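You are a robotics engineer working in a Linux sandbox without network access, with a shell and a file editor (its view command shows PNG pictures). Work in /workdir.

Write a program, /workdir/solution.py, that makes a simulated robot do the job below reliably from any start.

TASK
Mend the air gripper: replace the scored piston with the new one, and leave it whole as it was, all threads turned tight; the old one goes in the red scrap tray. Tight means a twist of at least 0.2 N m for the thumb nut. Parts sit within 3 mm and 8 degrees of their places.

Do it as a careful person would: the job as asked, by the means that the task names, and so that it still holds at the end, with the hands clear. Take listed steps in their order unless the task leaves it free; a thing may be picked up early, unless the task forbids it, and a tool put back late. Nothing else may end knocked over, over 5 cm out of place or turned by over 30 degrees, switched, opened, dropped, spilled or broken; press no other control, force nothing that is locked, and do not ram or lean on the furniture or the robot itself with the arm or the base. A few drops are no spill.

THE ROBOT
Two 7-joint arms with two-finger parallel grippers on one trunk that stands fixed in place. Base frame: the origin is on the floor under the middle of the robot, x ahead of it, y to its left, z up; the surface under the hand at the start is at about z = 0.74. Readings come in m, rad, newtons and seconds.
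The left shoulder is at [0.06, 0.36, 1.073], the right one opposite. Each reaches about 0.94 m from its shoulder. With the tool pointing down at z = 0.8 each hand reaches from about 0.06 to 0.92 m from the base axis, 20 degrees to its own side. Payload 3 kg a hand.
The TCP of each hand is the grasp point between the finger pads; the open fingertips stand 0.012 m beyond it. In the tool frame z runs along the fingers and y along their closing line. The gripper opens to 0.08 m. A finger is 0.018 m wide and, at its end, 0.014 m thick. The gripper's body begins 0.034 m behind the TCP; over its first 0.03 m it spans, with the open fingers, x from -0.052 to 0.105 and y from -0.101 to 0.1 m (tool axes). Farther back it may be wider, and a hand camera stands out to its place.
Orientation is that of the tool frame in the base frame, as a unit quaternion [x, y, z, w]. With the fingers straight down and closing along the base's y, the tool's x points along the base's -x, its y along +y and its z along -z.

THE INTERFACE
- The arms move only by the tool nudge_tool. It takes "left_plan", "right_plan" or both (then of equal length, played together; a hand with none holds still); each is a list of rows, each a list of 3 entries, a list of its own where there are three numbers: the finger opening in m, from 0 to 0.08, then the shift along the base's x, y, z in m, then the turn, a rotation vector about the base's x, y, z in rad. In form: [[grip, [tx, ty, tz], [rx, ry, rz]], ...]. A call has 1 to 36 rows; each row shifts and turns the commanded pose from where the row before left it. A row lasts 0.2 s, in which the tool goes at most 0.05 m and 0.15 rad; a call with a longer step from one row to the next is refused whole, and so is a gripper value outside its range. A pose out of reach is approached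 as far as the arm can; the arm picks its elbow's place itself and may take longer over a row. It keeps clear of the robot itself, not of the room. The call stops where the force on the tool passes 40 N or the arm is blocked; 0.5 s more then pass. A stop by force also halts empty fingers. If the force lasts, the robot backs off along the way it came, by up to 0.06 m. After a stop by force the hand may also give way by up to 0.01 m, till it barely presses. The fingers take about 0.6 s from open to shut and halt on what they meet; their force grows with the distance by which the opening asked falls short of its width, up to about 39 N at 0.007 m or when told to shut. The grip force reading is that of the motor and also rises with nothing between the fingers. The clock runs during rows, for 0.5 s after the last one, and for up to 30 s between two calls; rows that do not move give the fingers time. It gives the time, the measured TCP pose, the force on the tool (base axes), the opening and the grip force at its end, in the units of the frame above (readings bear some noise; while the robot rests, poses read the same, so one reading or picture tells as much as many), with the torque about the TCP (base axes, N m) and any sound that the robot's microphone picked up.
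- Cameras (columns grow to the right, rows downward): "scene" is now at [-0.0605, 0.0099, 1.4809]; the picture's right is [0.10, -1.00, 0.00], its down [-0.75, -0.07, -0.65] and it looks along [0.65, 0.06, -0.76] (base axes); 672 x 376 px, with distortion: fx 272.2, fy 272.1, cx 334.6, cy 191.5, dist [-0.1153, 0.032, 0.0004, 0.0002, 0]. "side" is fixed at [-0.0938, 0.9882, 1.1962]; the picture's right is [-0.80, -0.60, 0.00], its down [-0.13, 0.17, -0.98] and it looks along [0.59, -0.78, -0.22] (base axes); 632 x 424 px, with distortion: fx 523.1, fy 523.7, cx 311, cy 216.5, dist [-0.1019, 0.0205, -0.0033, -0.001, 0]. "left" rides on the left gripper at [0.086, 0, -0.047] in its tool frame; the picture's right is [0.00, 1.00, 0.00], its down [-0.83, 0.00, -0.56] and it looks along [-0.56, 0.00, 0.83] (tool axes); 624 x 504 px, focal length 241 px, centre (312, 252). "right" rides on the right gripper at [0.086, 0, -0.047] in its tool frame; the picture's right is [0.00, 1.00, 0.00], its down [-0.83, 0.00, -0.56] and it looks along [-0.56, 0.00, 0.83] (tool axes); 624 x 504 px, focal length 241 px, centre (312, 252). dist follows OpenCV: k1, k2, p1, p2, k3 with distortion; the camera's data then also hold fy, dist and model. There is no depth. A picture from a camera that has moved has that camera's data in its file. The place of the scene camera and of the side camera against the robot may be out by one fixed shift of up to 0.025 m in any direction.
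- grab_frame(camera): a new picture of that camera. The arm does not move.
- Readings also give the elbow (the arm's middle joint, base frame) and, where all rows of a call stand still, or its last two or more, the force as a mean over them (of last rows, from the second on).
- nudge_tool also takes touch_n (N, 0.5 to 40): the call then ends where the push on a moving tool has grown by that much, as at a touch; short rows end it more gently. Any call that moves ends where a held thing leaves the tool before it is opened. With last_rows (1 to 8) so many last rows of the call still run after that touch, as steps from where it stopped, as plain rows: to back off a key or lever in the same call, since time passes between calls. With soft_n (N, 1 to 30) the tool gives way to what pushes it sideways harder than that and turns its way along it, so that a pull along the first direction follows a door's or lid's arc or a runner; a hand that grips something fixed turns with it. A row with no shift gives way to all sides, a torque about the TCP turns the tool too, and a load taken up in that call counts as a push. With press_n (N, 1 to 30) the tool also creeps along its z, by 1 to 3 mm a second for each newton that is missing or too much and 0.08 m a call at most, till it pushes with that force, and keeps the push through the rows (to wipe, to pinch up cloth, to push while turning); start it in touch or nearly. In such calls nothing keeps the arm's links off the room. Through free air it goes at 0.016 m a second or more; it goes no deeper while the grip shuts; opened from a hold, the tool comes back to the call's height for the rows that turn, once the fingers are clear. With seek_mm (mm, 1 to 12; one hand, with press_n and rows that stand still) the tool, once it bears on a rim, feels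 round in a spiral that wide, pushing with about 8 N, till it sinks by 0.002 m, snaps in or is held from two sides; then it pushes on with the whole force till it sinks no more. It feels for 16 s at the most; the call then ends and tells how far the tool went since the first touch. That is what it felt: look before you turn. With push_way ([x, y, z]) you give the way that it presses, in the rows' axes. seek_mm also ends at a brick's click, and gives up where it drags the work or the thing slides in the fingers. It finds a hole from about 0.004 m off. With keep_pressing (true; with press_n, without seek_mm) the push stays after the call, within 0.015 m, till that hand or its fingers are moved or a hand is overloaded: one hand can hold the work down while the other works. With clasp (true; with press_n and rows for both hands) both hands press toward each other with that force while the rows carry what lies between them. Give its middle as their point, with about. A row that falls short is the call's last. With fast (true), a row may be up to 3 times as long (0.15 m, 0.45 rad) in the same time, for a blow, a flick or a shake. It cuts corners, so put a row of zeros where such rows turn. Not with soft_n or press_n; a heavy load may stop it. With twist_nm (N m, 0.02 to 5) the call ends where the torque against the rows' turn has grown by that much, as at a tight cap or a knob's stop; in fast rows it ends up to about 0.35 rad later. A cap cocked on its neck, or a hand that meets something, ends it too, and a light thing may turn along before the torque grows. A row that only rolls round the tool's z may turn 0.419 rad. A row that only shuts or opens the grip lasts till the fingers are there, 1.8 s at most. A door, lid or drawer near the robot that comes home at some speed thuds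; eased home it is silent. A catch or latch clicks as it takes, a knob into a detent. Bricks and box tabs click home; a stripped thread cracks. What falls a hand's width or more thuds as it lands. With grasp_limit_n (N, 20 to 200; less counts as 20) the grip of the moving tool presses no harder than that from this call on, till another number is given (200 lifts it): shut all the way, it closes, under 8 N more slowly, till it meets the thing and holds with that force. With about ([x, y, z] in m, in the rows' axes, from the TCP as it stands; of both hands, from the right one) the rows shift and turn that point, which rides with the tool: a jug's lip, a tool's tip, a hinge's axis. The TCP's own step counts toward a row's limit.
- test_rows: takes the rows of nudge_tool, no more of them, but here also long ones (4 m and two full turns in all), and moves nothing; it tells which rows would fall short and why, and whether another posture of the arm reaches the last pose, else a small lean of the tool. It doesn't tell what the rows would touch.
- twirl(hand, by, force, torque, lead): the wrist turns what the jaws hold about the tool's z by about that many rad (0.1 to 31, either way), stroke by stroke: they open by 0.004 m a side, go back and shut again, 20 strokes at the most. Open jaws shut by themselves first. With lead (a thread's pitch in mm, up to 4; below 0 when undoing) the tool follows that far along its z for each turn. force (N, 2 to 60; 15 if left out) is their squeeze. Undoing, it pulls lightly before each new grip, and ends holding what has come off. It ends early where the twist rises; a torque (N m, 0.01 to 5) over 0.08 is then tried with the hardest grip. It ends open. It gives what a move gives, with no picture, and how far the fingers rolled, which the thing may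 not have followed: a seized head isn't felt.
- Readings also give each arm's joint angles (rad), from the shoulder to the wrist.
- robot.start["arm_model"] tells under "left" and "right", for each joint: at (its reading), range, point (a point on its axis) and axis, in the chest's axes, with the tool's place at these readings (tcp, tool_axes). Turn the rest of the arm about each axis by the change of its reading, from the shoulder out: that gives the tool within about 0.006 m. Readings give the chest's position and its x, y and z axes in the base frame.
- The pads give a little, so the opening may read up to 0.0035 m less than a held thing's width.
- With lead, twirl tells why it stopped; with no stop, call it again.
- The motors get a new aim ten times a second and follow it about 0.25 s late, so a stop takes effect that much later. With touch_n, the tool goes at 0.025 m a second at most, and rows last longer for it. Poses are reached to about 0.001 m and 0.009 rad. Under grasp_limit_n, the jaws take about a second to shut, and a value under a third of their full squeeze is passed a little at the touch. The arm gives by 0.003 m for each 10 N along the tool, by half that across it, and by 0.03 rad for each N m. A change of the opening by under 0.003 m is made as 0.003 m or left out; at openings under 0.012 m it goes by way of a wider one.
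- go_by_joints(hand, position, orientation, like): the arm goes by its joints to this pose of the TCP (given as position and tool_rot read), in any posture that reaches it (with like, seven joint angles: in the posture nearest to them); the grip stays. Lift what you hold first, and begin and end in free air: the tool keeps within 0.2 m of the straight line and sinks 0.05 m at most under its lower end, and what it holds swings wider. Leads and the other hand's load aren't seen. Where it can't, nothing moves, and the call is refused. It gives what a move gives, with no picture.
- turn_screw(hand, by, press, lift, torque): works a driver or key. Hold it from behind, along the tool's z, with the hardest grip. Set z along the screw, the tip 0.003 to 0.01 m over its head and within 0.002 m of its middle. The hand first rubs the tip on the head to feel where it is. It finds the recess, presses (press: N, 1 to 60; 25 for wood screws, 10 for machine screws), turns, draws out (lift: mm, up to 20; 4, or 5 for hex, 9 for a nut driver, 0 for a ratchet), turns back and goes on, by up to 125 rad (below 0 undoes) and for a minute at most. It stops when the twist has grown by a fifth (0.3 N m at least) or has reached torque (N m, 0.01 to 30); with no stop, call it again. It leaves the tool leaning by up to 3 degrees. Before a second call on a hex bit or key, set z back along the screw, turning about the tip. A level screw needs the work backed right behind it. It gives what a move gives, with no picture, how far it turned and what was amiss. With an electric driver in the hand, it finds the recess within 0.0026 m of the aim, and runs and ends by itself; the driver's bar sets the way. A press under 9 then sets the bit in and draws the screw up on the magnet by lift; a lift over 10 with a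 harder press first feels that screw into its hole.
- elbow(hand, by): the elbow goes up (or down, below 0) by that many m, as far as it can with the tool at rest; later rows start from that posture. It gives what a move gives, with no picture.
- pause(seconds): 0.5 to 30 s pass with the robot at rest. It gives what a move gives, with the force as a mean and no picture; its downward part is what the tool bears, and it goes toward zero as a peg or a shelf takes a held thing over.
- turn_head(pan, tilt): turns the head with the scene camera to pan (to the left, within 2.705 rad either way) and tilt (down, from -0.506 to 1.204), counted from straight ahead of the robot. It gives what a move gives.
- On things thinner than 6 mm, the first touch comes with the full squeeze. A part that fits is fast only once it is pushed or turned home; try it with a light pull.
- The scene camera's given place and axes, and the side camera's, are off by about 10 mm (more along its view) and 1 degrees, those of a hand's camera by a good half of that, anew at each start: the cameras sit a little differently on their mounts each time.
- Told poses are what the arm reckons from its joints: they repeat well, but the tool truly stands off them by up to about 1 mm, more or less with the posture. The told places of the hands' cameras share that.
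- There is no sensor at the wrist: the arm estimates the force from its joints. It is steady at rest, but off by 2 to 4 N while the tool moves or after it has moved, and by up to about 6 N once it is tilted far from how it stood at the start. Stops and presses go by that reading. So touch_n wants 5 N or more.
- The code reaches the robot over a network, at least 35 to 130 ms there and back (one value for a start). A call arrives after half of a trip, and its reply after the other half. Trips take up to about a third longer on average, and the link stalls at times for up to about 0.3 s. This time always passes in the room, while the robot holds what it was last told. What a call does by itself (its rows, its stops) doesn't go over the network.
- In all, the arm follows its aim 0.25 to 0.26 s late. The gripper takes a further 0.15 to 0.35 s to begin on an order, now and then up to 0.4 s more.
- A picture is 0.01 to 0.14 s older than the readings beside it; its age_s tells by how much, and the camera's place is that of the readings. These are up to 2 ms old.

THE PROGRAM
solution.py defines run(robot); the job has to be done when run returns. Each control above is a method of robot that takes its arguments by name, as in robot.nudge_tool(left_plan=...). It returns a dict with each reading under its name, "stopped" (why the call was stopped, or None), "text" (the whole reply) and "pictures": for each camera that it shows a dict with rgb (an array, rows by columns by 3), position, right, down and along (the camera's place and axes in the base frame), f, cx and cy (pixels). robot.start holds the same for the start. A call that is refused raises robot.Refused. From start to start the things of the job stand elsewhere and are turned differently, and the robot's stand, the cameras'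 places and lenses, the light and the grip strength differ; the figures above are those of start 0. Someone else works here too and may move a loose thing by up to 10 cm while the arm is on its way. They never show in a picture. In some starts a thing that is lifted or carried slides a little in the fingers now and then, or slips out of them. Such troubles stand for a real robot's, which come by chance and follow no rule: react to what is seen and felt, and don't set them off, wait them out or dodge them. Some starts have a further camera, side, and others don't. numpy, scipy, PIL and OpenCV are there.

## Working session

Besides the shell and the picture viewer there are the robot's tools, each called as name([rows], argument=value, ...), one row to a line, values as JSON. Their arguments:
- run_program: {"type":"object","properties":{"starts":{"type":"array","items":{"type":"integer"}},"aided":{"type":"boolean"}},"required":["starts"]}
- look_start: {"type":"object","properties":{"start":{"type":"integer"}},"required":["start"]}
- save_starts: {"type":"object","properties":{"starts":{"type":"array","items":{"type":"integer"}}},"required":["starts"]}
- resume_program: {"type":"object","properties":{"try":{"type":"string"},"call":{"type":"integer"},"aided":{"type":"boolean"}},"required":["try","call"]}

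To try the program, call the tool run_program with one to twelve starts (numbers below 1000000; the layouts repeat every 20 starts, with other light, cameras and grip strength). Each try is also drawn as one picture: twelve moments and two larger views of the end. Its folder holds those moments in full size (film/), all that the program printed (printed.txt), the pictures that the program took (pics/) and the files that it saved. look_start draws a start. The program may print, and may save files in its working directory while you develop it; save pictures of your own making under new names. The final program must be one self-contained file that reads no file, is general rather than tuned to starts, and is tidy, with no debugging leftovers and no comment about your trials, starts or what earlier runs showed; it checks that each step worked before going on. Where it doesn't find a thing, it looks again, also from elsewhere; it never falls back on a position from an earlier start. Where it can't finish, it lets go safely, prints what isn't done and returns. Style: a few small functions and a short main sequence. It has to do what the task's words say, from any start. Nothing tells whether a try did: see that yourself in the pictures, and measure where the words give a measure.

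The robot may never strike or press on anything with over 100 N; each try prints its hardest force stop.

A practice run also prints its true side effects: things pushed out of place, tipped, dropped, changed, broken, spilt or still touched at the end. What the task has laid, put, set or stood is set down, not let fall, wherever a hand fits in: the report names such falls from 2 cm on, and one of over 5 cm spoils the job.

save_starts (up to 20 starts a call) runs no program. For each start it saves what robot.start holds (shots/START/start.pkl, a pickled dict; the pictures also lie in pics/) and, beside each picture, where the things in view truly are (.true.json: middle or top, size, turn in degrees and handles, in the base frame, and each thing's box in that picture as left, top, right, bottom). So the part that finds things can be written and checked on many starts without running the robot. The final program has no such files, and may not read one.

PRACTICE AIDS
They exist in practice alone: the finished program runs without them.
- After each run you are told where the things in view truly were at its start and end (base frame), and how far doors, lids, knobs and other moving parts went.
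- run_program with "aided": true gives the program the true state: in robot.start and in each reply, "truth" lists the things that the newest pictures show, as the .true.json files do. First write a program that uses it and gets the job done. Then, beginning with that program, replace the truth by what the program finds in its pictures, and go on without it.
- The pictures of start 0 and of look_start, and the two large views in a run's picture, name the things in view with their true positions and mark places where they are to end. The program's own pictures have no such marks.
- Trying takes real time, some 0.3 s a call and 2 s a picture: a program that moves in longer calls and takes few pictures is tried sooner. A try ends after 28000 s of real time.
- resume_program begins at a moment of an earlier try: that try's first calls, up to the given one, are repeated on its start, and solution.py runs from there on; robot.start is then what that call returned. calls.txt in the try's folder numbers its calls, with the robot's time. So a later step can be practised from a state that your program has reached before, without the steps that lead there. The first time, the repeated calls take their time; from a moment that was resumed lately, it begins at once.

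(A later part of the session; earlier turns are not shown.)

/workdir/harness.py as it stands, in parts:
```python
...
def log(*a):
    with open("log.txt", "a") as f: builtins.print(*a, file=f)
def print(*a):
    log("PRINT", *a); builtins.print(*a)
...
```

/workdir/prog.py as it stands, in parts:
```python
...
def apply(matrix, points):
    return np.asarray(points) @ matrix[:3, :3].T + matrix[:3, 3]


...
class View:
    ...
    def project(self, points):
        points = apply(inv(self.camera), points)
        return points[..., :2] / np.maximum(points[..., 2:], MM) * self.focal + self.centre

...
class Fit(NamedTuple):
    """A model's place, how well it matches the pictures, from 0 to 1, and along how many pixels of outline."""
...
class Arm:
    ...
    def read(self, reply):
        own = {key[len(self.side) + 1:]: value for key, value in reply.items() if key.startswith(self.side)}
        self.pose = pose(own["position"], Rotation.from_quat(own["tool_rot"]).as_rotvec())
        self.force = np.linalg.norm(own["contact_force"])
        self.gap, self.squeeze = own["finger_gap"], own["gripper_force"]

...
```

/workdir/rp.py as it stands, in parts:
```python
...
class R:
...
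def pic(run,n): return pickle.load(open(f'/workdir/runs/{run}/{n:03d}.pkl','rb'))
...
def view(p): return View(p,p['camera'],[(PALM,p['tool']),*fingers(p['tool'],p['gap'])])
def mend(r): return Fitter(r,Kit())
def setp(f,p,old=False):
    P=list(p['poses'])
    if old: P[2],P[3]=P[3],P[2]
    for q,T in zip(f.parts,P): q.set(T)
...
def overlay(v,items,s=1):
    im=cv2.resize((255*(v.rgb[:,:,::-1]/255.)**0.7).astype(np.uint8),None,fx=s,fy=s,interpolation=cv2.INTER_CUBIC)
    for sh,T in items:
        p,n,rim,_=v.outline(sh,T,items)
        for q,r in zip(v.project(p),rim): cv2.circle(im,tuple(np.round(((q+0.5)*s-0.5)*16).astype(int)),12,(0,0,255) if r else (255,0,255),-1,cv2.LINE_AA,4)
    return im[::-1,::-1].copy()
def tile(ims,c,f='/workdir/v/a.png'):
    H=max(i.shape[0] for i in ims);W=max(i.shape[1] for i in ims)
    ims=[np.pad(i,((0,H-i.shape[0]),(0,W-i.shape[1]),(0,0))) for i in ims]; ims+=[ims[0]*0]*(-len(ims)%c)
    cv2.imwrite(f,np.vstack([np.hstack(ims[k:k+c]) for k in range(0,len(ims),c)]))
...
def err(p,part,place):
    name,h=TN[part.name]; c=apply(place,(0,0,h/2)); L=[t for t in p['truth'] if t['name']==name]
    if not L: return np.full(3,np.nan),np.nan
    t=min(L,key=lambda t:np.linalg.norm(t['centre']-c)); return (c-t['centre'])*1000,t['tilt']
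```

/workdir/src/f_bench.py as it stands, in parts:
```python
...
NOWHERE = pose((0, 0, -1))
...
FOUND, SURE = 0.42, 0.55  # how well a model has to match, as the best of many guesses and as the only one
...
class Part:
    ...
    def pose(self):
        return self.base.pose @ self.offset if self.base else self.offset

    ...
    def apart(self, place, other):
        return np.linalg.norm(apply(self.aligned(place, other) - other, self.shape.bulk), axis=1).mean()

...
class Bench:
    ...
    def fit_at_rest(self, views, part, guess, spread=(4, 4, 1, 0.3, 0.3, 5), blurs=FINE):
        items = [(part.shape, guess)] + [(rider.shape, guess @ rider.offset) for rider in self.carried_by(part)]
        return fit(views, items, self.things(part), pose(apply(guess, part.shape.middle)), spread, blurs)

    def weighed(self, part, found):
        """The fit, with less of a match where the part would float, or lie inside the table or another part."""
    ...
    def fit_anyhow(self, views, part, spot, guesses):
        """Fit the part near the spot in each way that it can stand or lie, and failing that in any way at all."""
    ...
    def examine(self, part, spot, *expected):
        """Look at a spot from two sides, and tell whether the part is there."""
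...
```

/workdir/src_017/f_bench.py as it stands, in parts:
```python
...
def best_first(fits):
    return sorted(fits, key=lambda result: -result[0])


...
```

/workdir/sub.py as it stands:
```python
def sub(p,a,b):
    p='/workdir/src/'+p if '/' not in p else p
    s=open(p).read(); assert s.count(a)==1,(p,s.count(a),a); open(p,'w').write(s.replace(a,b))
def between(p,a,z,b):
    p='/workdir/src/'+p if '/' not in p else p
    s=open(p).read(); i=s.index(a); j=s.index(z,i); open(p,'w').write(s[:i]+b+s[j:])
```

```bash
cd /workdir; cat src/g_handle.py src/h_main.py; cat t33.py; cat sub.py; cat build.py
```

```text
# ---------------------------------------------------------------- handling

LEANS, LEAN_LIMITS = (0, 12, -12, 25, -25, 38, 50), (-40, 50)
OPEN = 0.02                         # by how much the fingers open wider than a part
SWING, LEAD = 48, PITCH * 96 / 360  # a stroke on a nut runs from -SWING to SWING, and moves it by LEAD
LOOSE = pose((0, 0, 0.008))         # a nut on the tip of its stud, from its seat


class Fitter(Bench):
    """Takes parts and puts them where they belong."""

    def __init__(self, robot, kit):
        super().__init__(robot, kit)
        self.nuts, self.studs = kit.nuts, {nut: [] for nut in kit.nuts}
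        self.tight, self.failed = set(), []

    def hand_for(self, part, place, held):
        """The pose of the hand that has the part at the place, given how it sits in the fingers."""
        usual = self.body.pose @ Hand(0, 0, 0).pose @ held
        hand = Hand.at(part.aligned(place, usual) @ inv(held), part.width + OPEN)
        return Hand(*(hand[:3] + (place - hand.pose @ held)[:3, 3]), *hand[3:])

    def grasps(self, part, place, terrain):
        """The poses in which the open hand has room to take the part at the place."""
        opening, lying, point = min(part.width + OPEN, 0.08), 25 < tilt(place) < 155, apply(place, part.grip)
        first, bulk = np.arctan2(*place[1::-1, 2 if lying else 1]) / DEG, self.bulk(self.arms[0], opening)
        for turn, lean in box(range(0, 360, 180 if lying or part.turns < 3 else 15), LEANS):
            hand = Hand(*point, wrapped(first + turn), lean, opening)
            hand = hand.but(up=max(0, rise(terrain, apply(hand.pose, bulk))))
            if hand.z < max(point[2], apply(place, part.shape.middle)[2]) + 0.008:
                yield hand

    def close_on(self, arm, part):
        hand = arm.hand
        x, y, z = apply(inv(hand.pose) @ part.pose, part.shape.bulk).T
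        between = y[(np.abs(x) < 0.009) & (z < 0.01)]
        arm.move(hand.but(grip=0))
        if not arm.holds() or abs(between.max(initial=0) - between.min(initial=0) - arm.gap) > 0.01:
            raise Trouble(f"the fingers have not closed on the {part.name}")
        # The fingers centre the part between them, but along them it stays where it was.
        missed = (inv(arm.pose) @ hand.pose)[:3, 3] * (1, 0, 1)
        part.base, part.offset = arm, pose(missed) @ inv(hand.pose) @ part.pose

    def pushes(self, part, *movable):
        """The pushes with shut fingers that have room: how many grasps each makes possible, its start and its end."""
        terrain, beside, fixed = widened(self.terrain(), CELL), self.terrain(part), self.terrain(part, *movable)
        points, middle = apply(part.pose, part.shape.bulk), apply(part.pose, part.shape.middle)
        points[:, 2] += max(rise(fixed, points), 0) + 0.003
        for angle, length in box(np.radians(range(0, 360, 30)), (0.04, 0.08, 0.12)):
            way = np.array([np.cos(angle), np.sin(angle), 0])
            gain = sum(map(self.arms[0].spans, self.grasps(part, pose(way * length) @ part.pose, beside))) + length
            for yaw, lean in box((0, -90, -180), LEANS):
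                own = apply(Hand(0, 0, 0, yaw, lean).pose, self.bulk(self.arms[0], 0))
                starts = middle - np.outer(np.arange(0, 0.125, 0.005), way) - (0, 0, own[:, 2].min() + 0.002)
                start = next((start for start in starts if rise(terrain, own + start) < MM), middle)
                moving = np.vstack([own + start, points])
                if start is not middle and all(rise(fixed, moving + way * s) < MM for s in np.linspace(0, length, 15)):
                    yield gain - abs(lean) / 50, *(Hand(*start + way * s, yaw, lean, 0.002) for s in (0, length))

    def feasible(self, arm, hand):
        """Tell whether the arm gets to the pose, and nothing like it has just failed."""
        alike = (np.allclose(hand[:5], old[:5], atol=(0.01, 0.01, 0.01, 8, 5)) for old in self.failed)
        return not any(alike) and self.reaches(arm, hand)

    def approach(self, arm, hand):
        self.failed.append(hand)
        self.travel(arm, hand)
        arm.move(hand, step=0.01, touch_n=10)
        if arm.pose[2, 3] > hand.z + 0.003:
            raise Trouble(f"the {arm.side} hand has met something on its way down")

    def push_clear(self, part, *movable):
        """Push the part into the open, if need be past the movable parts. Tell whether there was room for that."""
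        for (_, start, end), arm in box(sorted(self.pushes(part, *movable), reverse=True), self.arms):
            if arm.spans(end) and self.feasible(arm, start):
                self.approach(arm, start)
                arm.move(end, step=0.005, touch_n=15)
                part.set(pose(arm.pose[:3, 3] - start[:3]) @ part.pose)
                arm.move(arm.hand.steps_to(start, 0.01)[0])
                return True
        return False

    def pick(self, part, goal):
        """Take the part, if possible so that it can go straight to its goal. Gives the arm, if one has room."""
        def cost(hand):
            end = self.hand_for(part, goal, inv(hand.pose) @ part.pose)
            leaning = abs(end.lean) + 3 * abs(end.lean - np.clip(end.lean, *LEAN_LIMITS))
            return leaning + abs(end.yaw - WORK_YAW) / 10 + abs(hand.yaw - WORK_YAW) / 20 + hand.z / MM

        arms = sorted(self.arms, key=lambda arm: not arm.spans(Hand(*goal[:3, 3])))
        for hand, arm in box(sorted(self.grasps(part, part.pose, self.terrain()), key=cost), arms):
            if self.feasible(arm, hand):
                self.approach(arm, hand)
                if part in self.nuts and self.on_stud(part):
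                    self.unscrew(arm, part)
                else:
                    self.close_on(arm, part)
                if tilt(part.pose) < 8:  # a grasp on a fallen part has worked only once the part stands again
                    self.failed.clear()
                return arm
        return None

    def has_slid(self, arm, part):
        """Look at the part in the fingers. If it has slid or swung there, allow for that."""
        def tried(swing, spread):
            guess = arm.pose @ pose(turn=(0, swing * DEG, 0)) @ part.offset
            return fit([view], [(part.shape, guess)], self.things(part), arm.pose, spread)

        view = self.look(arm)
        if not arm.holds():
            raise Trouble(f"the {part.name} has slipped out")
        still = tried(0, (0.4, 0.3, 0.4, 0, 0.5, 0))
        best = best_first([still] + [tried(swing, (3, 0.3, 4, 0, 5, 0)) for swing in range(-40, 41, 10)],
                          lambda found: 0.6 * view.filled(part.shape, found.place) + 0.07 * (found is still))[0]
        slid = part.apart(best.place, part.pose) > 0.002 and best is not still
        if slid:
            part.set(best.place, arm)
        return slid

    def carry(self, arm, part, aim):
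        """Carry the part to over the hand's pose that aim() gives, aiming anew after a slide. Gives that pose."""
        for _ in range(3):
            hand = aim()
            if not hand:
                break
            self.travel(arm, hand.but(grip=0))
            if not self.has_slid(arm, part):
                return hand
        return None

    def lower(self, arm, part, hand, within):
        """Go down gently till it touches, and tell whether that was within so much of the hand's height."""
        arm.move(hand.but(up=-within, grip=0), step=0.0016, touch_n=6)
        if not arm.holds():
            raise Trouble(f"the {part.name} has slipped out")
        return arm.pose[2, 3] < hand.z + within

    def insert(self, arm, part, hand):
        """Lower the part into its seat, feeling for the way where it catches. Tell whether it is down."""
        for _ in range(2):
            if self.lower(arm, part, hand, 0.003):
                return True
            arm.seek()
            hand = hand.but(x=arm.hand.x, y=arm.hand.y)
        return self.lower(arm, part, hand, 0.006)

    def release(self, arm, part):
        part.set(part.settled(part.pose))
        arm.move(arm.hand.but(grip=min(arm.gap + OPEN, 0.08)))

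    def put(self, arm, part, base, goal):
        """Put the part in its place, if it sits in the fingers so that it can. Tell whether it is in."""
        def aim():
            hand = self.hand_for(part, goal @ LOOSE if part in self.nuts else goal, part.offset)
            return abs(hand.lean) < (9 if base is self.body else 20) and self.reaches(arm, hand) and hand

        hand = (base is not self.body or arm is self.arms[0]) and self.carry(arm, part, aim)
        if hand and base is not self.body:
            return self.lower(arm, part, hand, 0.01)
        return hand and self.insert(arm, part, hand) and (part not in self.nuts or self.screw_on(arm, part))

    def free_spot(self, arm, part, goal):
        """The pose of the hand that stands the part on the open table, a span from its goal, as upright as it can."""
        upright, bulk = self.hand_for(part, goal, part.offset), self.bulk(arm, min(arm.gap + OPEN, 0.08))
        for lean in np.linspace(np.clip(upright.lean, *LEAN_LIMITS), 0, 20):
            hand = Hand(0, 0, 0, np.clip(upright.yaw, -135 if arm.sign > 0 else -90, 0), lean, 0)
            points = apply(hand.pose, bulk)
            if points[:, 2].argmin() >= len(bulk) - len(part.shape.bulk):
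                break
        height, terrain = TABLE - points[:, 2].min(), widened(self.terrain(), 0.05)
        spots = GRID[::4, ::4][GRID[::4, ::4, 0] < self.body.pose[0, 3]]
        distances = np.linalg.norm(spots + (hand.pose @ part.offset - goal)[:2, 3], axis=1)
        for x, y in spots[np.argsort(distances + (distances < 0.2))]:
            hand = hand.but(x=x, y=y, z=height)
            handy = self.arms[0].spans(hand.but(lean=0), 0.06)
            if handy and rise(terrain, points + hand[:3]) < MM and self.reaches(arm, hand):
                return hand
        raise Trouble(f"there is no room to put the {part.name} down")

    def set_down(self, arm, part, goal):
        hand = self.carry(arm, part, lambda: self.free_spot(arm, part, goal))
        if not hand or not self.lower(arm, part, hand, 0.01):
            raise Trouble(f"the {part.name} could not be set down as planned")

    def shift(self, part, base, goal):
        """Move the part to its goal or, failing that, onto the open table. Tell whether it could be grasped."""
        arm = self.pick(part, goal)
        if arm:
            if not (base and self.put(arm, part, base, goal)):
                self.set_down(arm, part, goal)
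            self.release(arm, part)
        return bool(arm)

    def neighbours(self, part):
        """The loose parts that are near enough to this one to hinder the hand, the nearest first."""
        def gap(other):
            return distance.cdist(*(apply(each.pose, each.shape.bulk)[:, :2] for each in (part, other))).min()

        loose = [other for other in self.parts if other.width and (not other.base or other.name == part.name)]
        near = [other for other in loose if other is not part and gap(other) < 0.03 + 1.2 * other.shape.size[2]]
        return sorted(near, key=gap)

    def move_away(self, other, part):
        goal = self.seat(other)
        goal[:2, 3] = part.pose[:2, 3]
        moved = self.shift(other, None, goal)
        if moved:
            self.locate(other)
        return moved

    def make_room(self, part):
        """Push the part clear, or else move a neighbour away, or else push it clear in spite of its neighbours."""
        near = self.neighbours(part)
        if not (self.push_clear(part) or any(self.move_away(other, part) for other in near)
                or self.push_clear(part, *near)):
            self.failed.clear()
            raise Trouble(f"there is no room to grasp or push the {part.name}")

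    def withdraw(self):
        """Set down whatever is still held, and take both hands to their rest."""
        for arm in self.arms:
            for part in self.carried_by(arm):
                if arm.holds():
                    arm.move(arm.hand.but(up=-0.15), step=0.002, touch_n=6)
                self.release(arm, part)
            if arm.hand.grip == 0:
                arm.move(arm.hand.but(grip=0.04))
            with contextlib.suppress(Trouble):
                self.travel(arm, arm.rest.but(grip=arm.hand.grip))
            if arm.hand.z > 1:
                arm.unwind()

    def arrived(self, part, base):
        if base is None:
            return tilt(part.pose) < 8 and part.pose[2, 3] < TABLE + 0.005
        if base is self.body:
            loose = part in self.nuts and part not in self.tight
            return part.apart(part.pose, self.seat(part)) < 0.0025 and not loose
        return (np.abs(apply(inv(base.pose) @ part.pose, part.shape.middle)) < base.shape.size / (2, 2, 0.9)).all()

    def take_stock(self, part, beneath):
        """A part that has gone astray may have upset its neighbours and the parts beneath its seat: see to them."""
        for other in self.neighbours(part):
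            with contextlib.suppress(Trouble):
                self.locate(other)
        if beneath:
            self.bring(part)
            for other in beneath:
                self.bring(other, self.body)

    def bring(self, part, base=None, beneath=()):
        """Get a part into its seat on the body, into the tray or, with no base, onto the table."""
        for attempt in range(14):
            try:
                goal = self.seat(part)
                if base not in (None, self.body):
                    self.locate(base)
                    goal = base.pose @ pose((0, 0, 0.004))
                self.locate(part)
                if self.arrived(part, base):
                    return part.set(part.pose, base)
                if attempt:
                    self.take_stock(part, beneath)
                if not self.shift(part, base, goal):
                    self.make_room(part)
            except Trouble as trouble:
                print(f"Trying again: {trouble}.")
                self.withdraw()
        raise Stuck(f"the {part.name} is not in its place")

    # ------------------------------------------------------------ the thumb nuts

    def on_stud(self, nut):
        x, y, z = (inv(self.seat(nut)) @ nut.pose)[:3, 3]
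        return np.hypot(x, y) < 0.005 and z > -0.005

    def regrip(self, arm, nut, way):
        """Take the nut at the start of a stroke. The way is 1 to undo it and -1 to do it up."""
        yaw = Hand.at(self.body.pose @ Hand(0, 0, 0).pose, 0).yaw - way * SWING
        start = Hand(*apply(nut.pose, nut.grip), yaw, grip=nut.width + 0.01)
        nut.set(nut.pose)
        opened = arm.hand.but(grip=start.grip)
        arm.move(opened, start.but(yaw=opened.yaw), start, start.but(grip=0), turn=24)
        if not arm.holds():
            raise Trouble(f"the fingers closed without the {nut.name}")
        nut.set(pose((*arm.pose[:2, 3], nut.pose[2, 3])), arm)

    def comes_off(self, arm):
        height = arm.hand.z
        arm.move(arm.hand.but(up=0.005))
        return arm.pose[2, 3] > height + 0.0033

    def unscrew(self, arm, nut):
        """Turn the nut till a light pull takes it off. The fingers centre on it, which shows where its stud is."""
        self.tight.discard(nut)
        loose = (self.seat(nut) @ LOOSE)[2, 3]
        for _ in range(45):
            self.regrip(arm, nut, 1)
            height, gripped = nut.pose[2, 3], arm.pose[:2, 3]
            arm.move(arm.hand.but(yaw=arm.hand.yaw + 2 * SWING), turn=24)
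            self.studs[nut] += [gripped, arm.pose[:2, 3]]
            if self.comes_off(arm):
                return
            nut.set(pose((*np.mean(self.studs[nut][-8:], axis=0), min(height + LEAD, loose))))
        raise Trouble(f"the {nut.name} does not come off")

    def catches(self, arm, pressed):
        """Turn the nut back and then forth on the tip of its stud, and tell whether the thread has caught."""
        arm.move(pressed, step=0.002)
        arm.move(pressed.but(yaw=pressed.yaw + SWING), pressed.but(yaw=pressed.yaw - SWING), turn=24)
        return not self.comes_off(arm)

    def screw_on(self, arm, nut):
        """Start the nut on its thread, run it down and turn it tight. Tell whether it could be started."""
        pressed = arm.hand.but(up=-MM, lean=0)
        if not any(self.catches(arm, pressed) for _ in range(3)):
            return False
        for height in np.arange(LOOSE[2, 3] - LEAD, 5.5 * LEAD, -LEAD):
            nut.set(self.seat(nut) @ pose((0, 0, height)))
            self.regrip(arm, nut, -1)
            arm.move(arm.hand.but(yaw=arm.hand.yaw - 2 * SWING, up=-LEAD), turn=24, twist_nm=0.4)
        self.tighten(arm, nut)
        return True

    def tighten(self, arm, nut):
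        """Twirl the nut home and give it a last slow turn. It is tight if it then stands up to the torque again."""
        def stands():
            self.regrip(arm, nut, -1)
            return arm.twirl()

        for _ in range(25):
            nut.set(self.seat(nut))
            if stands():
                self.regrip(arm, nut, -1)
                arm.move(arm.hand.but(yaw=arm.hand.yaw - 30), turn=3)
                if stands():
                    return self.tight.add(nut)
        raise Trouble(f"the {nut.name} does not get tight")

    def true_up(self):
        """Correct the body's pose by where the fingers have felt its studs."""
        felt = [np.median(self.studs[nut], axis=0) for nut in self.nuts]
        x, y = felt[0] - felt[1]
        self.body.set(pose((*np.mean(felt, axis=0), TABLE), (0, 0, np.arctan2(-x, y))))


# ---------------------------------------------------------------- the job

class Kit:
    """The parts of the job, as they stand at first."""

    def __init__(self):
        self.body, self.tray = Part("air gripper", BODY), Part("scrap tray", TRAY)
        self.body.colours, self.body.height = GUIDE.colours, 0.07
        self.old, self.new = (Part(name, Shape(colours, *PISTON), (0, 0, 24), (0, 0, 45), 13.2, 360,
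                                   [(107, 0, 0), (85, 0, 0), (65, 0, 0)])
                              for name, colours in (("scored piston", "tan black"), ("new piston", "steel green")))
        self.guide = Part("guide plate", GUIDE, (0, 0, 56), (0, 0, 15.5), 54)
        self.wedge = Part("wedge", WEDGE, (0, 0, 71.2), (0, 0, 18.3), 24, 2, [(0, 90, 0), (119, 0, 0), (180, 0, 0)])
        self.jaws = [Part("jaw", Shape("black tan", *JAW), (0, y, 68), (0, -6, 52), 23.8, 1,
                          [(0, 90, 0), (0, -90, 0), (92, 0, 0), (-113, 0, 0)], heading)
                     for y, heading in ((30.5, 0), (-30.5, 180))]
        self.cover = Part("cover plate", COVER, (0, 0, 90), (0, 66, 13.3), 53.6)
        self.nuts = [Part("thumb nut", NUT, (0, y, 98), (0, 0, 19.5), 24.5, 360, [(90, 0, 0), (180, 0, 0)])
                     for y in (70, -70)]
        self.parts = [self.body, self.tray, self.new, self.old, self.guide, self.wedge, *self.jaws, self.cover,
                      *self.nuts]
        for part in self.parts[3:]:
            part.base, part.offset = self.body, part.seat


def take_apart(fitter, kit):
    for nut in kit.nuts:
        fitter.bring(nut)
    fitter.true_up()
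    for part in (kit.cover, *kit.jaws, kit.wedge, kit.guide):
        fitter.bring(part)


def build_up(fitter, kit):
    for part in (kit.new, kit.guide, kit.wedge, kit.jaws[1]):
        fitter.bring(part, kit.body)
    fitter.bring(kit.jaws[0], kit.body, beneath=kit.jaws[1:])
    fitter.bring(kit.cover, kit.body, beneath=kit.jaws)
    fitter.bring(kit.nuts[1], kit.body)
    fitter.bring(kit.nuts[0], kit.body, beneath=kit.nuts[1:])


def run(robot):
    kit = Kit()
    fitter = Fitter(robot, kit)
    try:
        views = fitter.survey()
        for part in (kit.body, kit.tray, kit.new):
            fitter.find(part, views)
        take_apart(fitter, kit)
        fitter.bring(kit.old, kit.tray)
        build_up(fitter, kit)
    except (Trouble, Stuck, robot.Refused) as trouble:
        print(f"The air gripper is not mended: {trouble}.")
    fitter.withdraw()
# examine() over the recorded looks: acceptance and errors
import sys
from rp import *
from multiprocessing import Pool
cv2.setNumThreads(1)
def job(run):
    f=mend(R(0)); res=[]; L=open(f'runs/{run}/log.txt').read().split('\n')
    for a,l in enumerate(L):
        if not l.startswith('  examined ') or 'piston' not in l: continue
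        b=max(i for i in range(a) if L[i].startswith('  examine '))
        ns=[int(x.split()[1]) for x in L[b:a] if x.startswith('   pic')]
        exp=any(x.startswith('  fit ') for x in L[b:a])
        if not ns or not exp or ns[-1]>160: continue
        name=L[b][10:L[b].index(' [')]; spot=np.array(L[b][L[b].index('[')+1:-1].split(),float)/1000
        p=pic(run,ns[-1]); setp(f,p); part=[q for q in f.parts if q.name==name][0]
        if np.linalg.norm(spot[:2]-f.body.pose[:2,3])>0.1: continue
        V=iter([view(pic(run,n)) for n in ns]); f.look_from=lambda h:[v for v in [next(V,None)] if v]
        r=f.examine(part,spot,part.pose); e,tt=err(p,part,part.pose)
        res.append(f"{run} {ns[-1]} {name} {r} was {l.split()[2]} e={e} t{tilt(part.pose):.0f}/{tt}")
    return res
with Pool(2) as P:
    for r in P.imap(job,sys.argv[1:]): print('\n'.join(r),flush=True)
def sub(p,a,b):
    p='/workdir/src/'+p if '/' not in p else p
    s=open(p).read(); assert s.count(a)==1,(p,s.count(a),a); open(p,'w').write(s.replace(a,b))
def between(p,a,z,b):
    p='/workdir/src/'+p if '/' not in p else p
    s=open(p).read(); i=s.index(a); j=s.index(z,i); open(p,'w').write(s[:i]+b+s[j:])
import sys,glob
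src=''.join(open(f).read() for f in sorted(glob.glob('/workdir/src/*.py')))
open('/workdir/prog.py','w').write(src)
open('/workdir/solution.py','w').write(src+''.join(open('/workdir/'+f).read() for f in sys.argv[1:]))
print(len(src.split('\n')),'lines; longest',max(map(len,src.split('\n'))))
```

```bash
cd /workdir; cat t32.py; cat rp.py; cat harness.py; cat drops.py; ls runs | tail -30; df -h /workdir | tail -1
```

```text
import re,glob,collections,numpy as np
D=collections.defaultdict(list)
for f in glob.glob('runs/02[0-2]_start*/log.txt'):
    for l in open(f):
        m=re.match(r'  fit (\S+) moved (\S+) (.*) at \[(\S+) (\S+) (\S+)\] h\S+ t(\d+) ERR \[(\S+) (\S+) (\S+)\]',l)
        if not m: continue
        e=np.linalg.norm([float(m[i]) for i in (8,9,10)])
        D[m[3],'high' if float(m[6])>785 else 'low','good' if e<3.5 else 'BAD' if e>7 else 'mid', 'still' if float(m[2])<4 else 'moved'].append(float(m[1]))
for k in sorted(D):
    v=np.sort(D[k]); print(k,len(v),v[:4],np.median(v).round(2),v[-4:])
from prog import *
import pickle,glob,sys,time
np.set_printoptions(precision=2,suppress=True,linewidth=200)
class R:
    def __init__(s,n): s.start=pickle.load(open(f'/workdir/shots/{n%20}/start.pkl','rb'))
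def pic(run,n): return pickle.load(open(f'/workdir/runs/{run}/{n:03d}.pkl','rb'))
def count(run): return len(glob.glob(f'/workdir/runs/{run}/[0-9]*.pkl'))
def view(p): return View(p,p['camera'],[(PALM,p['tool']),*fingers(p['tool'],p['gap'])])
def mend(r): return Fitter(r,Kit())
def setp(f,p,old=False):
    P=list(p['poses'])
    if old: P[2],P[3]=P[3],P[2]
    for q,T in zip(f.parts,P): q.set(T)
def replay(f,run,upto):
    for n in range(1,upto+1):
        p=pic(run,n); v=view(p); f.arms[0].look=lambda:v; f.look(f.arms[0]); setp(f,p,run[:3]=='014'); f.terrain()
def overlay(v,items,s=1):
    im=cv2.resize((255*(v.rgb[:,:,::-1]/255.)**0.7).astype(np.uint8),None,fx=s,fy=s,interpolation=cv2.INTER_CUBIC)
    for sh,T in items:
        p,n,rim,_=v.outline(sh,T,items)
        for q,r in zip(v.project(p),rim): cv2.circle(im,tuple(np.round(((q+0.5)*s-0.5)*16).astype(int)),12,(0,0,255) if r else (255,0,255),-1,cv2.LINE_AA,4)
    return im[::-1,::-1].copy()
def tile(ims,c,f='/workdir/v/a.png'):
    H=max(i.shape[0] for i in ims);W=max(i.shape[1] for i in ims)
    ims=[np.pad(i,((0,H-i.shape[0]),(0,W-i.shape[1]),(0,0))) for i in ims]; ims+=[ims[0]*0]*(-len(ims)%c)
    cv2.imwrite(f,np.vstack([np.hstack(ims[k:k+c]) for k in range(0,len(ims),c)]))
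TN = {'thumb nut': ('thumb nut', .021), 'cover plate': ('cover plate', .008), 'guide plate': ('guide plate', .034), 'jaw': ('gripper jaw', .078),
      'new piston': ('new piston', .06), 'scored piston': ('scored piston', .06), 'wedge': ('brass wedge', .017), 'scrap tray': ('red scrap tray', .035), 'air gripper': ('cover plate', .188)}
def err(p,part,place):
    name,h=TN[part.name]; c=apply(place,(0,0,h/2)); L=[t for t in p['truth'] if t['name']==name]
    if not L: return np.full(3,np.nan),np.nan
    t=min(L,key=lambda t:np.linalg.norm(t['centre']-c)); return (c-t['centre'])*1000,t['tilt']


# ================= development harness
import builtins, pickle, time, traceback, functools
def log(*a):
    with open("log.txt", "a") as f: builtins.print(*a, file=f)
def print(*a):
    log("PRINT", *a); builtins.print(*a)
fv = lambda v, n=1: '[' + ' '.join(f'{x:.{n}f}' for x in v) + ']'
DEV = dict(truth=[], n=0, calls=0, time=0, fitter=None, depth=0)
TN = {'thumb nut': ('thumb nut', .021), 'cover plate': ('cover plate', .008), 'guide plate': ('guide plate', .034), 'jaw': ('gripper jaw', .078),
      'new piston': ('new piston', .06), 'scored piston': ('scored piston', .06), 'wedge': ('brass wedge', .017), 'scrap tray': ('red scrap tray', .035), 'air gripper': ('cover plate', .188)}
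def err(part, place=None):
    place = part.pose if place is None else place
    name, h = TN[part.name]; c = apply(place, (0, 0, h / 2))
    L = [t for t in DEV['truth'] if t['name'] == name]
    s = f"{part.name} at {fv(c*1000,0)} h{np.degrees(np.arctan2(place[1,0],place[0,0])):.0f} t{tilt(place):.0f}"
    if not L: return s
    t = min(L, key=lambda t: np.linalg.norm(t['centre'] - c))
    return s + f" ERR {fv((c - t['centre'])*1000)} true y{t['yaw']} t{t['tilt']}"
class Spy:
    def __init__(s, robot): s.r = robot; s.start = robot.start; s.Refused = robot.Refused
    def __getattr__(s, k):
        def call(**kw):
            rep = k == 'nudge_tool' and DEV.get('drop') and inject(s.r, kw) or getattr(s.r, k)(**kw); DEV['calls'] += 1
            if rep.get('truth'): DEV['truth'] = rep['truth']
            DEV['time'] = rep.get('time', DEV['time']); DEV['last'] = rep
            if k == 'test_rows' and 'every row' not in rep['text']: log('   test_rows:', rep['text'][:200].replace('\n', ' '))
            return rep
        return call
DROP = 0
def inject(robot, kw):
    if DEV['drop'] == 'across' and 'touch_n' in kw: return None
    DEV['drop'] = None; key = [k for k in kw if k.endswith('_plan')][0]; rows = kw[key]; gap = DEV['fitter'].arms[key[0] == 'r'].gap
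    k = int(DEV['rng'].integers(len(rows)))
    rows = rows[:k] + [[min(gap + 0.008, 0.08), t, w] for g, t, w in rows[k:k + 3]]
    log(f"INJECT at row {k} of {len(kw[key])} {'lift' if 'touch_n' in kw else 'across'}")
    robot.nudge_tool(**dict(kw, **{key: rows})); DEV['calls'] += 2
    robot.nudge_tool(**{key: [[rows[-1][0], [0, 0, 0], [0, 0, 0]]] * 2})
    return dict(robot.nudge_tool(**{key: [[0, [0, 0, 0], [0, 0, 0]]]}), stopped='injected')
def arm_drop(s, arm, goal):
    if s.carried_by(arm) and DEV['rng'].random() < DROP: DEV['drop'] = 'lift' if DEV['rng'].random() < 0.2 else 'across'
def wrap(cls, name, after=None, before=None):
    f = getattr(cls, name)
    @functools.wraps(f)
    def g(*a, **k):
        try: before and before(*a, **k)
        except Exception as e: log('HOOK', name, repr(e))
        r = f(*a, **k)
        try: after and after(r, *a, **k)
        except Exception as e: log('HOOK', name, repr(e))
        return r
    setattr(cls, name, g)
def moved(r, arm, *hands, **k):
    l = DEV['last']; h = hands[-1]
    heard = [x for x in l['text'].split('\n') if x.startswith('heard')]
    log(f"    . c{DEV['calls']} t={DEV['time']} {arm.side[0]} p={fv(arm.pose[:3,3]*1000)} e={fv((arm.pose[:3,3]-h[:3])*1000)} y{h.yaw:.0f} l{h.lean:.0f} F={fv(l[arm.side+'_contact_force'],0)} gap={arm.gap*1000:.1f} sq={arm.squeeze:.0f} {heard or ''}", ('STOP ' + str(l['stopped'])[:70]) if r else '')
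def looked(v, arm):
    DEV['n'] += 1; f = DEV['fitter']
    pickle.dump(dict(rgb=v.rgb, f=v.focal, cx=v.centre[0], cy=v.centre[1], camera=v.camera, tool=arm.pose, gap=arm.gap, truth=DEV['truth'], poses=[p.pose for p in f.parts], call=DEV['calls']), open(f"{DEV['n']:03d}.pkl", 'wb'))
    log(f"   pic {DEV['n']} c{DEV['calls']}")
wrap(Bench, 'travel', lambda *a: DEV.update(drop=None), arm_drop)
wrap(Arm, 'move', moved); wrap(Arm, 'look', looked)
wrap(Fitter, '__init__', lambda r, s, *a: DEV.update(fitter=s))
wrap(Bench, 'fit_at_rest', lambda r, s, views, part, guess, *a, **k: a or k or log(f"  fit {r.match:.2f} moved {part.apart(r.place, guess)*1000:.1f} {err(part, r.place)}"))
wrap(Bench, 'examine', lambda r, s, part, *a: log(f"  examined -> {r} {err(part)}"), lambda s, part, spot, *a: log(f"  examine {part.name} {fv(spot*1000,0)}"))
wrap(Bench, 'find', None, lambda s, part, *a: log(f" find {part.name}"))
wrap(Bench, 'fit_anyhow', lambda r, s, views, part, *a: log(f"  anyhow {r.match:.2f} {err(part, r.place)}"))
wrap(Fitter, 'bring', None, lambda s, part, base=None, beneath=(): log(f"BRING {part.name} -> {base and base.name} t={DEV['time']} c{DEV['calls']} wall={time.time()-DEV['t0']:.0f}"))
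wrap(Fitter, 'has_slid', lambda r, s, arm, part: log(f"  hold {'SLID' if r else 'ok'} {DEV['fits'][-10]:.2f} vs {max(DEV['fits'][-9:]):.2f} by {part.apart(part.pose, arm.pose @ DEV['off'])*1000:.1f} {err(part)}"), lambda s, arm, part: DEV.update(off=part.offset))
wrap(Arm, 'seek', lambda r, arm: log(f"  SEEK to {fv(arm.pose[:3,3]*1000)} {str(DEV['last']['stopped'])[:110]}"))
DEV['fits'] = []
_fit = fit
def fit(*a, **k):
    r = _fit(*a, **k); DEV['fits'].append(r.match + (0.6 * a[0][0].filled(a[1][0][0], r.place) if a[4][3] == 0 else 0)); return r
wrap(Fitter, 'lower', lambda r, s, arm, part, hand, w: log(f"  lowered {'ok' if r else 'BLOCKED'} short {(arm.pose[2,3]-hand.z)*1000:.1f}"))
wrap(Arm, 'twirl', lambda r, arm: log(f"  twirl {r} rolled {DEV['last'].get('fingers rolled')} yaw {arm.hand.yaw:.0f} t={DEV['time']} {str(DEV['last']['stopped'])[:60]}"))
wrap(Fitter, 'push_clear', lambda r, s, part, *m: log(f"  PUSHED {r} {len(m)} {err(part)}"))
wrap(Fitter, 'make_room', None, lambda s, part: log(f"  MAKE_ROOM {part.name}: {[o.name for o in s.neighbours(part)]}"))
wrap(Fitter, 'take_stock', None, lambda s, part, b: log(f"  STOCK {part.name}: {[o.name for o in s.neighbours(part)]}"))
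wrap(Arm, 'unwind', lambda r, arm: log(f"  UNWOUND {arm.side} {fv(arm.pose[:3,3]*1000)} {fv(DEV['last'][arm.side+'_joint angles'],2)} t={DEV['time']} {DEV['last']['stopped']}"), lambda arm: log(f"  unwind from {fv(DEV['last'].get(arm.side+'_joint angles',[]),2)} t={DEV['time']}"))
wrap(Fitter, 'true_up', lambda r, s: log(f"TRUE_UP {fv(s.body.pose[:3,3]*1000)} {turn_of(s.body.pose)[2]/DEG:.2f} n={[len(v)//2 for v in s.studs.values()]}"), lambda s: log(f"before {fv(s.body.pose[:3,3]*1000)} {turn_of(s.body.pose)[2]/DEG:.2f}"))
_run = run
def run(robot):
    DEV['t0'] = time.time(); DEV['rng'] = np.random.default_rng(int(robot.start['pictures']['left']['rgb'].sum()))
    try: _run(Spy(robot))
    except Exception as e: log(traceback.format_exc()); print("CRASH", repr(e))
    log('END', DEV['time'], 'calls', DEV['calls'], 'wall', round(time.time() - DEV['t0']), 'cpu', round(time.process_time()))
DROP = 0.22
020_start50
020_start51
020_start54
020_start60
021_start61
021_start62
022_start61
022_start62
022_start63
022_start64
022_start65
022_start66
022_start67
022_start68
022_start69
022_start70
022_start71
022_start72
023_start73
023_start74
023_start75
023_start76
023_start77
023_start78
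023_start79
023_start80
023_start81
023_start87
023_start88
023_start91
/dev/vda        252G  9.8G   72G  12% /
```

```bash
cd /workdir; cat > t34.py <<'E'
# direct fits at empty and at filled seats
import sys,collections
from rp import *
from multiprocessing import Pool
cv2.setNumThreads(1)
def job(run):
    f=mend(R(0)); res=[]; L=open(f'runs/{run}/log.txt').read().split('\n')
    for a,l in enumerate(L):
        if not l.startswith('  examined '): continue
        b=max(i for i in range(a) if L[i].startswith('  examine '))
        ns=[int(x.split()[1]) for x in L[b:a] if x.startswith('   pic')]
        if len(ns)<2 or ns[0]<12: continue
        spot=np.array(L[b][L[b].index('[')+1:-1].split(),float)/1000
        p=pic(run,ns[-1]); setp(f,p)
        if np.linalg.norm(spot[:2]-f.body.pose[:2,3])>0.06: continue
        V=[view(pic(run,n)) for n in ns]
        for part in f.parts[2:9]:
            seat=f.seat(part); e,_=err(p,part,seat)
            there=np.linalg.norm(e)<4
            if part.name.endswith('piston') and any(np.linalg.norm(err(p,q,seat)[0])<4 for q in f.parts[2:4]) and not there: continue
            if part.name.endswith('piston') and f.parts[4].apart(f.parts[4].pose,f.seat(f.parts[4]))<0.005: continue
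            r=f.weighed(part,f.fit_at_rest(V,part,seat))
            res.append((part.name,bool(there),round(r.match,2),round(part.apart(r.place,seat)*1000,1),int(r.length),run,ns[-1]))
    return res
D=collections.defaultdict(list)
with Pool(2) as P:
    for r in P.imap(job,sys.argv[1:]):
        for x in r: D[x[:2]].append(x[2:])
for k in sorted(D):
    v=sorted(D[k]); print(k,len(v),'med',np.median([x[0] for x in v]),*(v[:4] if k[1] else v[-6:]),sep='\n    ')
E
timeout 550 python3 t34.py 022_start68 022_start72 022_start69 022_start62
```

```text
('cover plate', False)
    55
    med
    0.27
    (np.float64(0.33), np.float64(2.5), 1788, '022_start62', 124)
    (np.float64(0.34), np.float64(2.2), 1652, '022_start62', 27)
    (np.float64(0.37), np.float64(9.9), 841, '022_start72', 90)
    (np.float64(0.41), np.float64(7.9), 830, '022_start69', 65)
    (np.float64(0.46), np.float64(6.6), 734, '022_start62', 89)
    (np.float64(0.46), np.float64(7.3), 697, '022_start62', 85)
('cover plate', True)
    7
    med
    0.96
    (np.float64(0.83), np.float64(1.5), 1813, '022_start68', 21)
    (np.float64(0.95), np.float64(1.0), 1839, '022_start72', 171)
    (np.float64(0.96), np.float64(0.8), 1833, '022_start62', 129)
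    (np.float64(0.96), np.float64(1.0), 1912, '022_start72', 23)
('guide plate', False)
    12
    med
    0.22999999999999998
    (np.float64(0.24), np.float64(3.3), 3050, '022_start68', 158)
    (np.float64(0.24), np.float64(3.4), 3067, '022_start68', 47)
    (np.float64(0.24), np.float64(4.3), 1808, '022_start68', 80)
    (np.float64(0.25), np.float64(4.6), 1799, '022_start68', 51)
    (np.float64(0.26), np.float64(3.2), 2704, '022_start68', 109)
    (np.float64(0.3), np.float64(12.7), 1920, '022_start68', 107)
('guide plate', True)
    50
    med
    0.76
    (np.float64(0.66), np.float64(2.5), 2291, '022_start68', 40)
    (np.float64(0.66), np.float64(2.6), 2251, '022_start68', 30)
    (np.float64(0.67), np.float64(1.0), 399, '022_start62', 22)
    (np.float64(0.69), np.float64(2.0), 2650, '022_start68', 35)
('jaw', False)
    81
    med
    0.2
    (np.float64(0.27), np.float64(6.1), 701, '022_start72', 118)
    (np.float64(0.27), np.float64(7.3), 1254, '022_start68', 109)
    (np.float64(0.29), np.float64(2.5), 686, '022_start62', 98)
    (np.float64(0.3), np.float64(2.4), 1295, '022_start68', 35)
    (np.float64(0.31), np.float64(1.6), 1351, '022_start69', 74)
    (np.float64(0.31), np.float64(1.8), 1343, '022_start69', 38)
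('jaw', True)
    43
    med
    0.73
    (np.float64(0.63), np.float64(1.5), 822, '022_start68', 25)
    (np.float64(0.65), np.float64(1.0), 826, '022_start72', 165)
    (np.float64(0.67), np.float64(0.6), 829, '022_start72', 157)
    (np.float64(0.67), np.float64(0.7), 828, '022_start72', 27)
('new piston', False)
    4
    med
    0.005
    (np.float64(-0.03), np.float64(3.6), 255, '022_start68', 51)
    (np.float64(-0.01), np.float64(8.2), 241, '022_start68', 107)
    (np.float64(0.02), np.float64(4.3), 402, '022_start68', 80)
    (np.float64(0.07), np.float64(14.3), 729, '022_start68', 109)
('new piston', True)
    9
    med
    0.0
    (0, np.float64(0.0), 0, '022_start62', 85)
    (0, np.float64(0.0), 0, '022_start62', 89)
    (0, np.float64(0.0), 0, '022_start69', 65)
    (0, np.float64(0.0), 0, '022_start72', 90)
('scored piston', False)
    4
    med
    0.21
    (np.float64(0.05), np.float64(8.3), 239, '022_start68', 107)
    (np.float64(0.07), np.float64(8.4), 237, '022_start68', 80)
    (np.float64(0.35), np.float64(1.3), 250, '022_start68', 51)
    (np.float64(0.39), np.float64(1.4), 308, '022_start68', 109)
('scored piston', True)
    6
    med
    0.615
    (0, np.float64(0.0), 0, '022_start62', 44)
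    (np.float64(0.56), np.float64(1.7), 357, '022_start68', 47)
    (np.float64(0.6), np.float64(0.9), 362, '022_start72', 57)
    (np.float64(0.63), np.float64(0.7), 356, '022_start62', 61)
('wedge', False)
    29
    med
    0.27
    (np.float64(0.33), np.float64(2.7), 478, '022_start69', 43)
    (np.float64(0.44), np.float64(7.2), 100, '022_start68', 21)
    (np.float64(0.48), np.float64(3.5), 54, '022_start62', 89)
    (np.float64(0.52), np.float64(11.5), 63, '022_start72', 90)
    (np.float64(0.53), np.float64(3.3), 59, '022_start69', 65)
    (np.float64(0.65), np.float64(1.5), 178, '022_start68', 25)
('wedge', True)
    33
    med
    0.65
    (np.float64(0.44), np.float64(5.6), 96, '022_start72', 171)
    (np.float64(0.44), np.float64(6.2), 226, '022_start72', 157)
    (np.float64(0.46), np.float64(5.4), 226, '022_start72', 165)
    (np.float64(0.49), np.float64(6.7), 128, '022_start62', 129)
```

```bash
cd /workdir; cat > e1.py <<'E'
from sub import *
between('f_bench.py','''        found = self.weighed(part, self.fit_at_rest(views, part, *expected)) if expected''','''        if found.match > FOUND:
''','''        if np.linalg.norm(self.seat(part)[:2, 3] - spot[:2]) < 0.06:
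            expected += (self.seat(part),)
        fits = [(self.weighed(part, self.fit_at_rest(views, part, guess)), guess) for guess in expected]
        found = best_first([Fit(NOWHERE)] + [found for found, guess in fits if part.apart(found.place, guess) < 0.004])[0]
        if views and found.match < SURE:
            found = max(found, self.fit_anyhow(views, part, spot, expected), key=lambda found: found.match)
''')
E
python3 e1.py; python3 build.py harness.py; timeout 500 python3 t33.py 022_start68 022_start72 022_start69 022_start62
```

```text
1019 lines; longest 122
022_start68 47 scored piston True was True e=[ 0.29 -0.04 -1.47] t0/0
022_start68 51 scored piston True was False e=[ -3.63 -11.65  13.16] t17/56
022_start68 80 scored piston True was False e=[ -5.62 -18.16  14.04] t18/56
022_start68 107 scored piston False was True e=[ -1.03 -67.38  81.63] t0/56
022_start68 109 scored piston False was True e=[ -0.84 -17.58  14.2 ] t8/56
022_start68 158 new piston True was False e=[ 0.67 -0.5  -1.16] t0/0
022_start72 57 scored piston True was True e=[-0.98 -0.25 -0.53] t0/0
022_start72 67 new piston True was True e=[ 0.41 -0.56 -1.13] t0/0
022_start69 50 scored piston True was True e=[0.35 0.15 0.69] t0/0
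022_start69 60 new piston True was True e=[ 0.69 -0.24  0.22] t0/0
022_start62 61 scored piston True was True e=[-0.59 -0.1  -0.22] t0/0
022_start62 74 new piston True was True e=[-0.45 -0.45  0.  ] t0/0
022_start62 81 new piston True was True e=[ 0.01 -0.57 -0.42] t0/0
```

```bash
cd /workdir; cat > e2.py <<'E'
from sub import *
sub('f_bench.py','''        fits = [(self.weighed(part, self.fit_at_rest(views, part, guess)), guess) for guess in expected]
        found = best_first([Fit(NOWHERE)] + [found for found, guess in fits if part.apart(found.place, guess) < 0.004])[0]
''','''        fits = [(self.weighed(part, self.fit_at_rest(views, part, guess)), guess) for guess in expected]
        unmoved = [found for found, guess in fits if part.apart(found.place, guess) < 0.004]
        found = best_first(unmoved or [Fit(NOWHERE)])[0]
''')
E
python3 e2.py; python3 build.py harness.py; cat > t35.py <<'E'
from rp import *
run='022_start68'; f=mend(R(0)); ims=[]
for ns in ((50,51),(79,80)):
    p=pic(run,ns[-1]); setp(f,p); part=f.parts[3]
    V=[view(pic(run,n)) for n in ns]; it=iter(V); f.look_from=lambda h:[v for v in [next(it,None)] if v]
    spot=apply(part.pose,part.shape.middle)
    print(spot, f.examine(part,spot,part.pose), err(p,part,part.pose))
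    for v in V:
        c=v.project(apply(part.pose,part.shape.middle)); im=overlay(v,[(part.shape,part.pose)],3); H,W=im.shape[:2]
        x,y=int(W-c[0]*3),int(H-c[1]*3); ims.append(im[max(y-250,0):y+250,max(x-300,0):x+300])
tile(ims,2)
E
timeout 200 python3 t35.py; timeout 300 python3 mock2.py; tail -2 /tmp/mk/log.txt
```

```text
1020 lines; longest 119
[ 0.57 -0.05  0.89] False (array([ -1.03, -67.38,  81.63]), 56)
[ 0.57 -0.05  0.89] False (array([ -1.03, -67.38,  81.63]), 56)
  UNWOUND right [350.0 -600.0 1100.0] [0.20 -0.06 0.09 2.00 0.01 1.20 0.29] t=286.0 None
END 286.0 calls 587 wall 9 cpu 10
```

View /workdir/v/a.png

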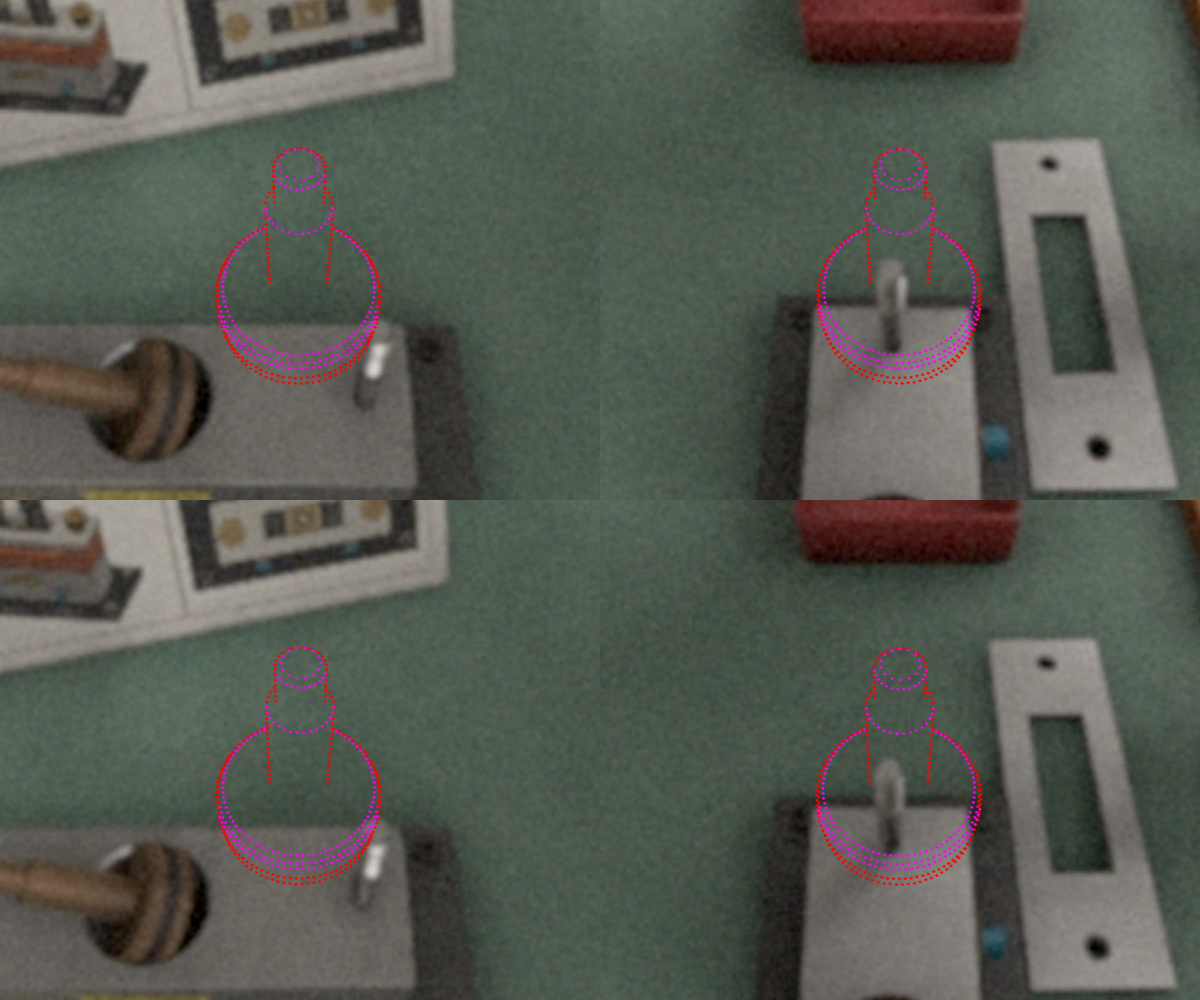

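```bash
cd /workdir; python3 build.py harness.py drops.py; tail -1 solution.py; rm -rf src_024; cp -r src src_024
```

```text
1020 lines; longest 119
DROP = 0.22
```

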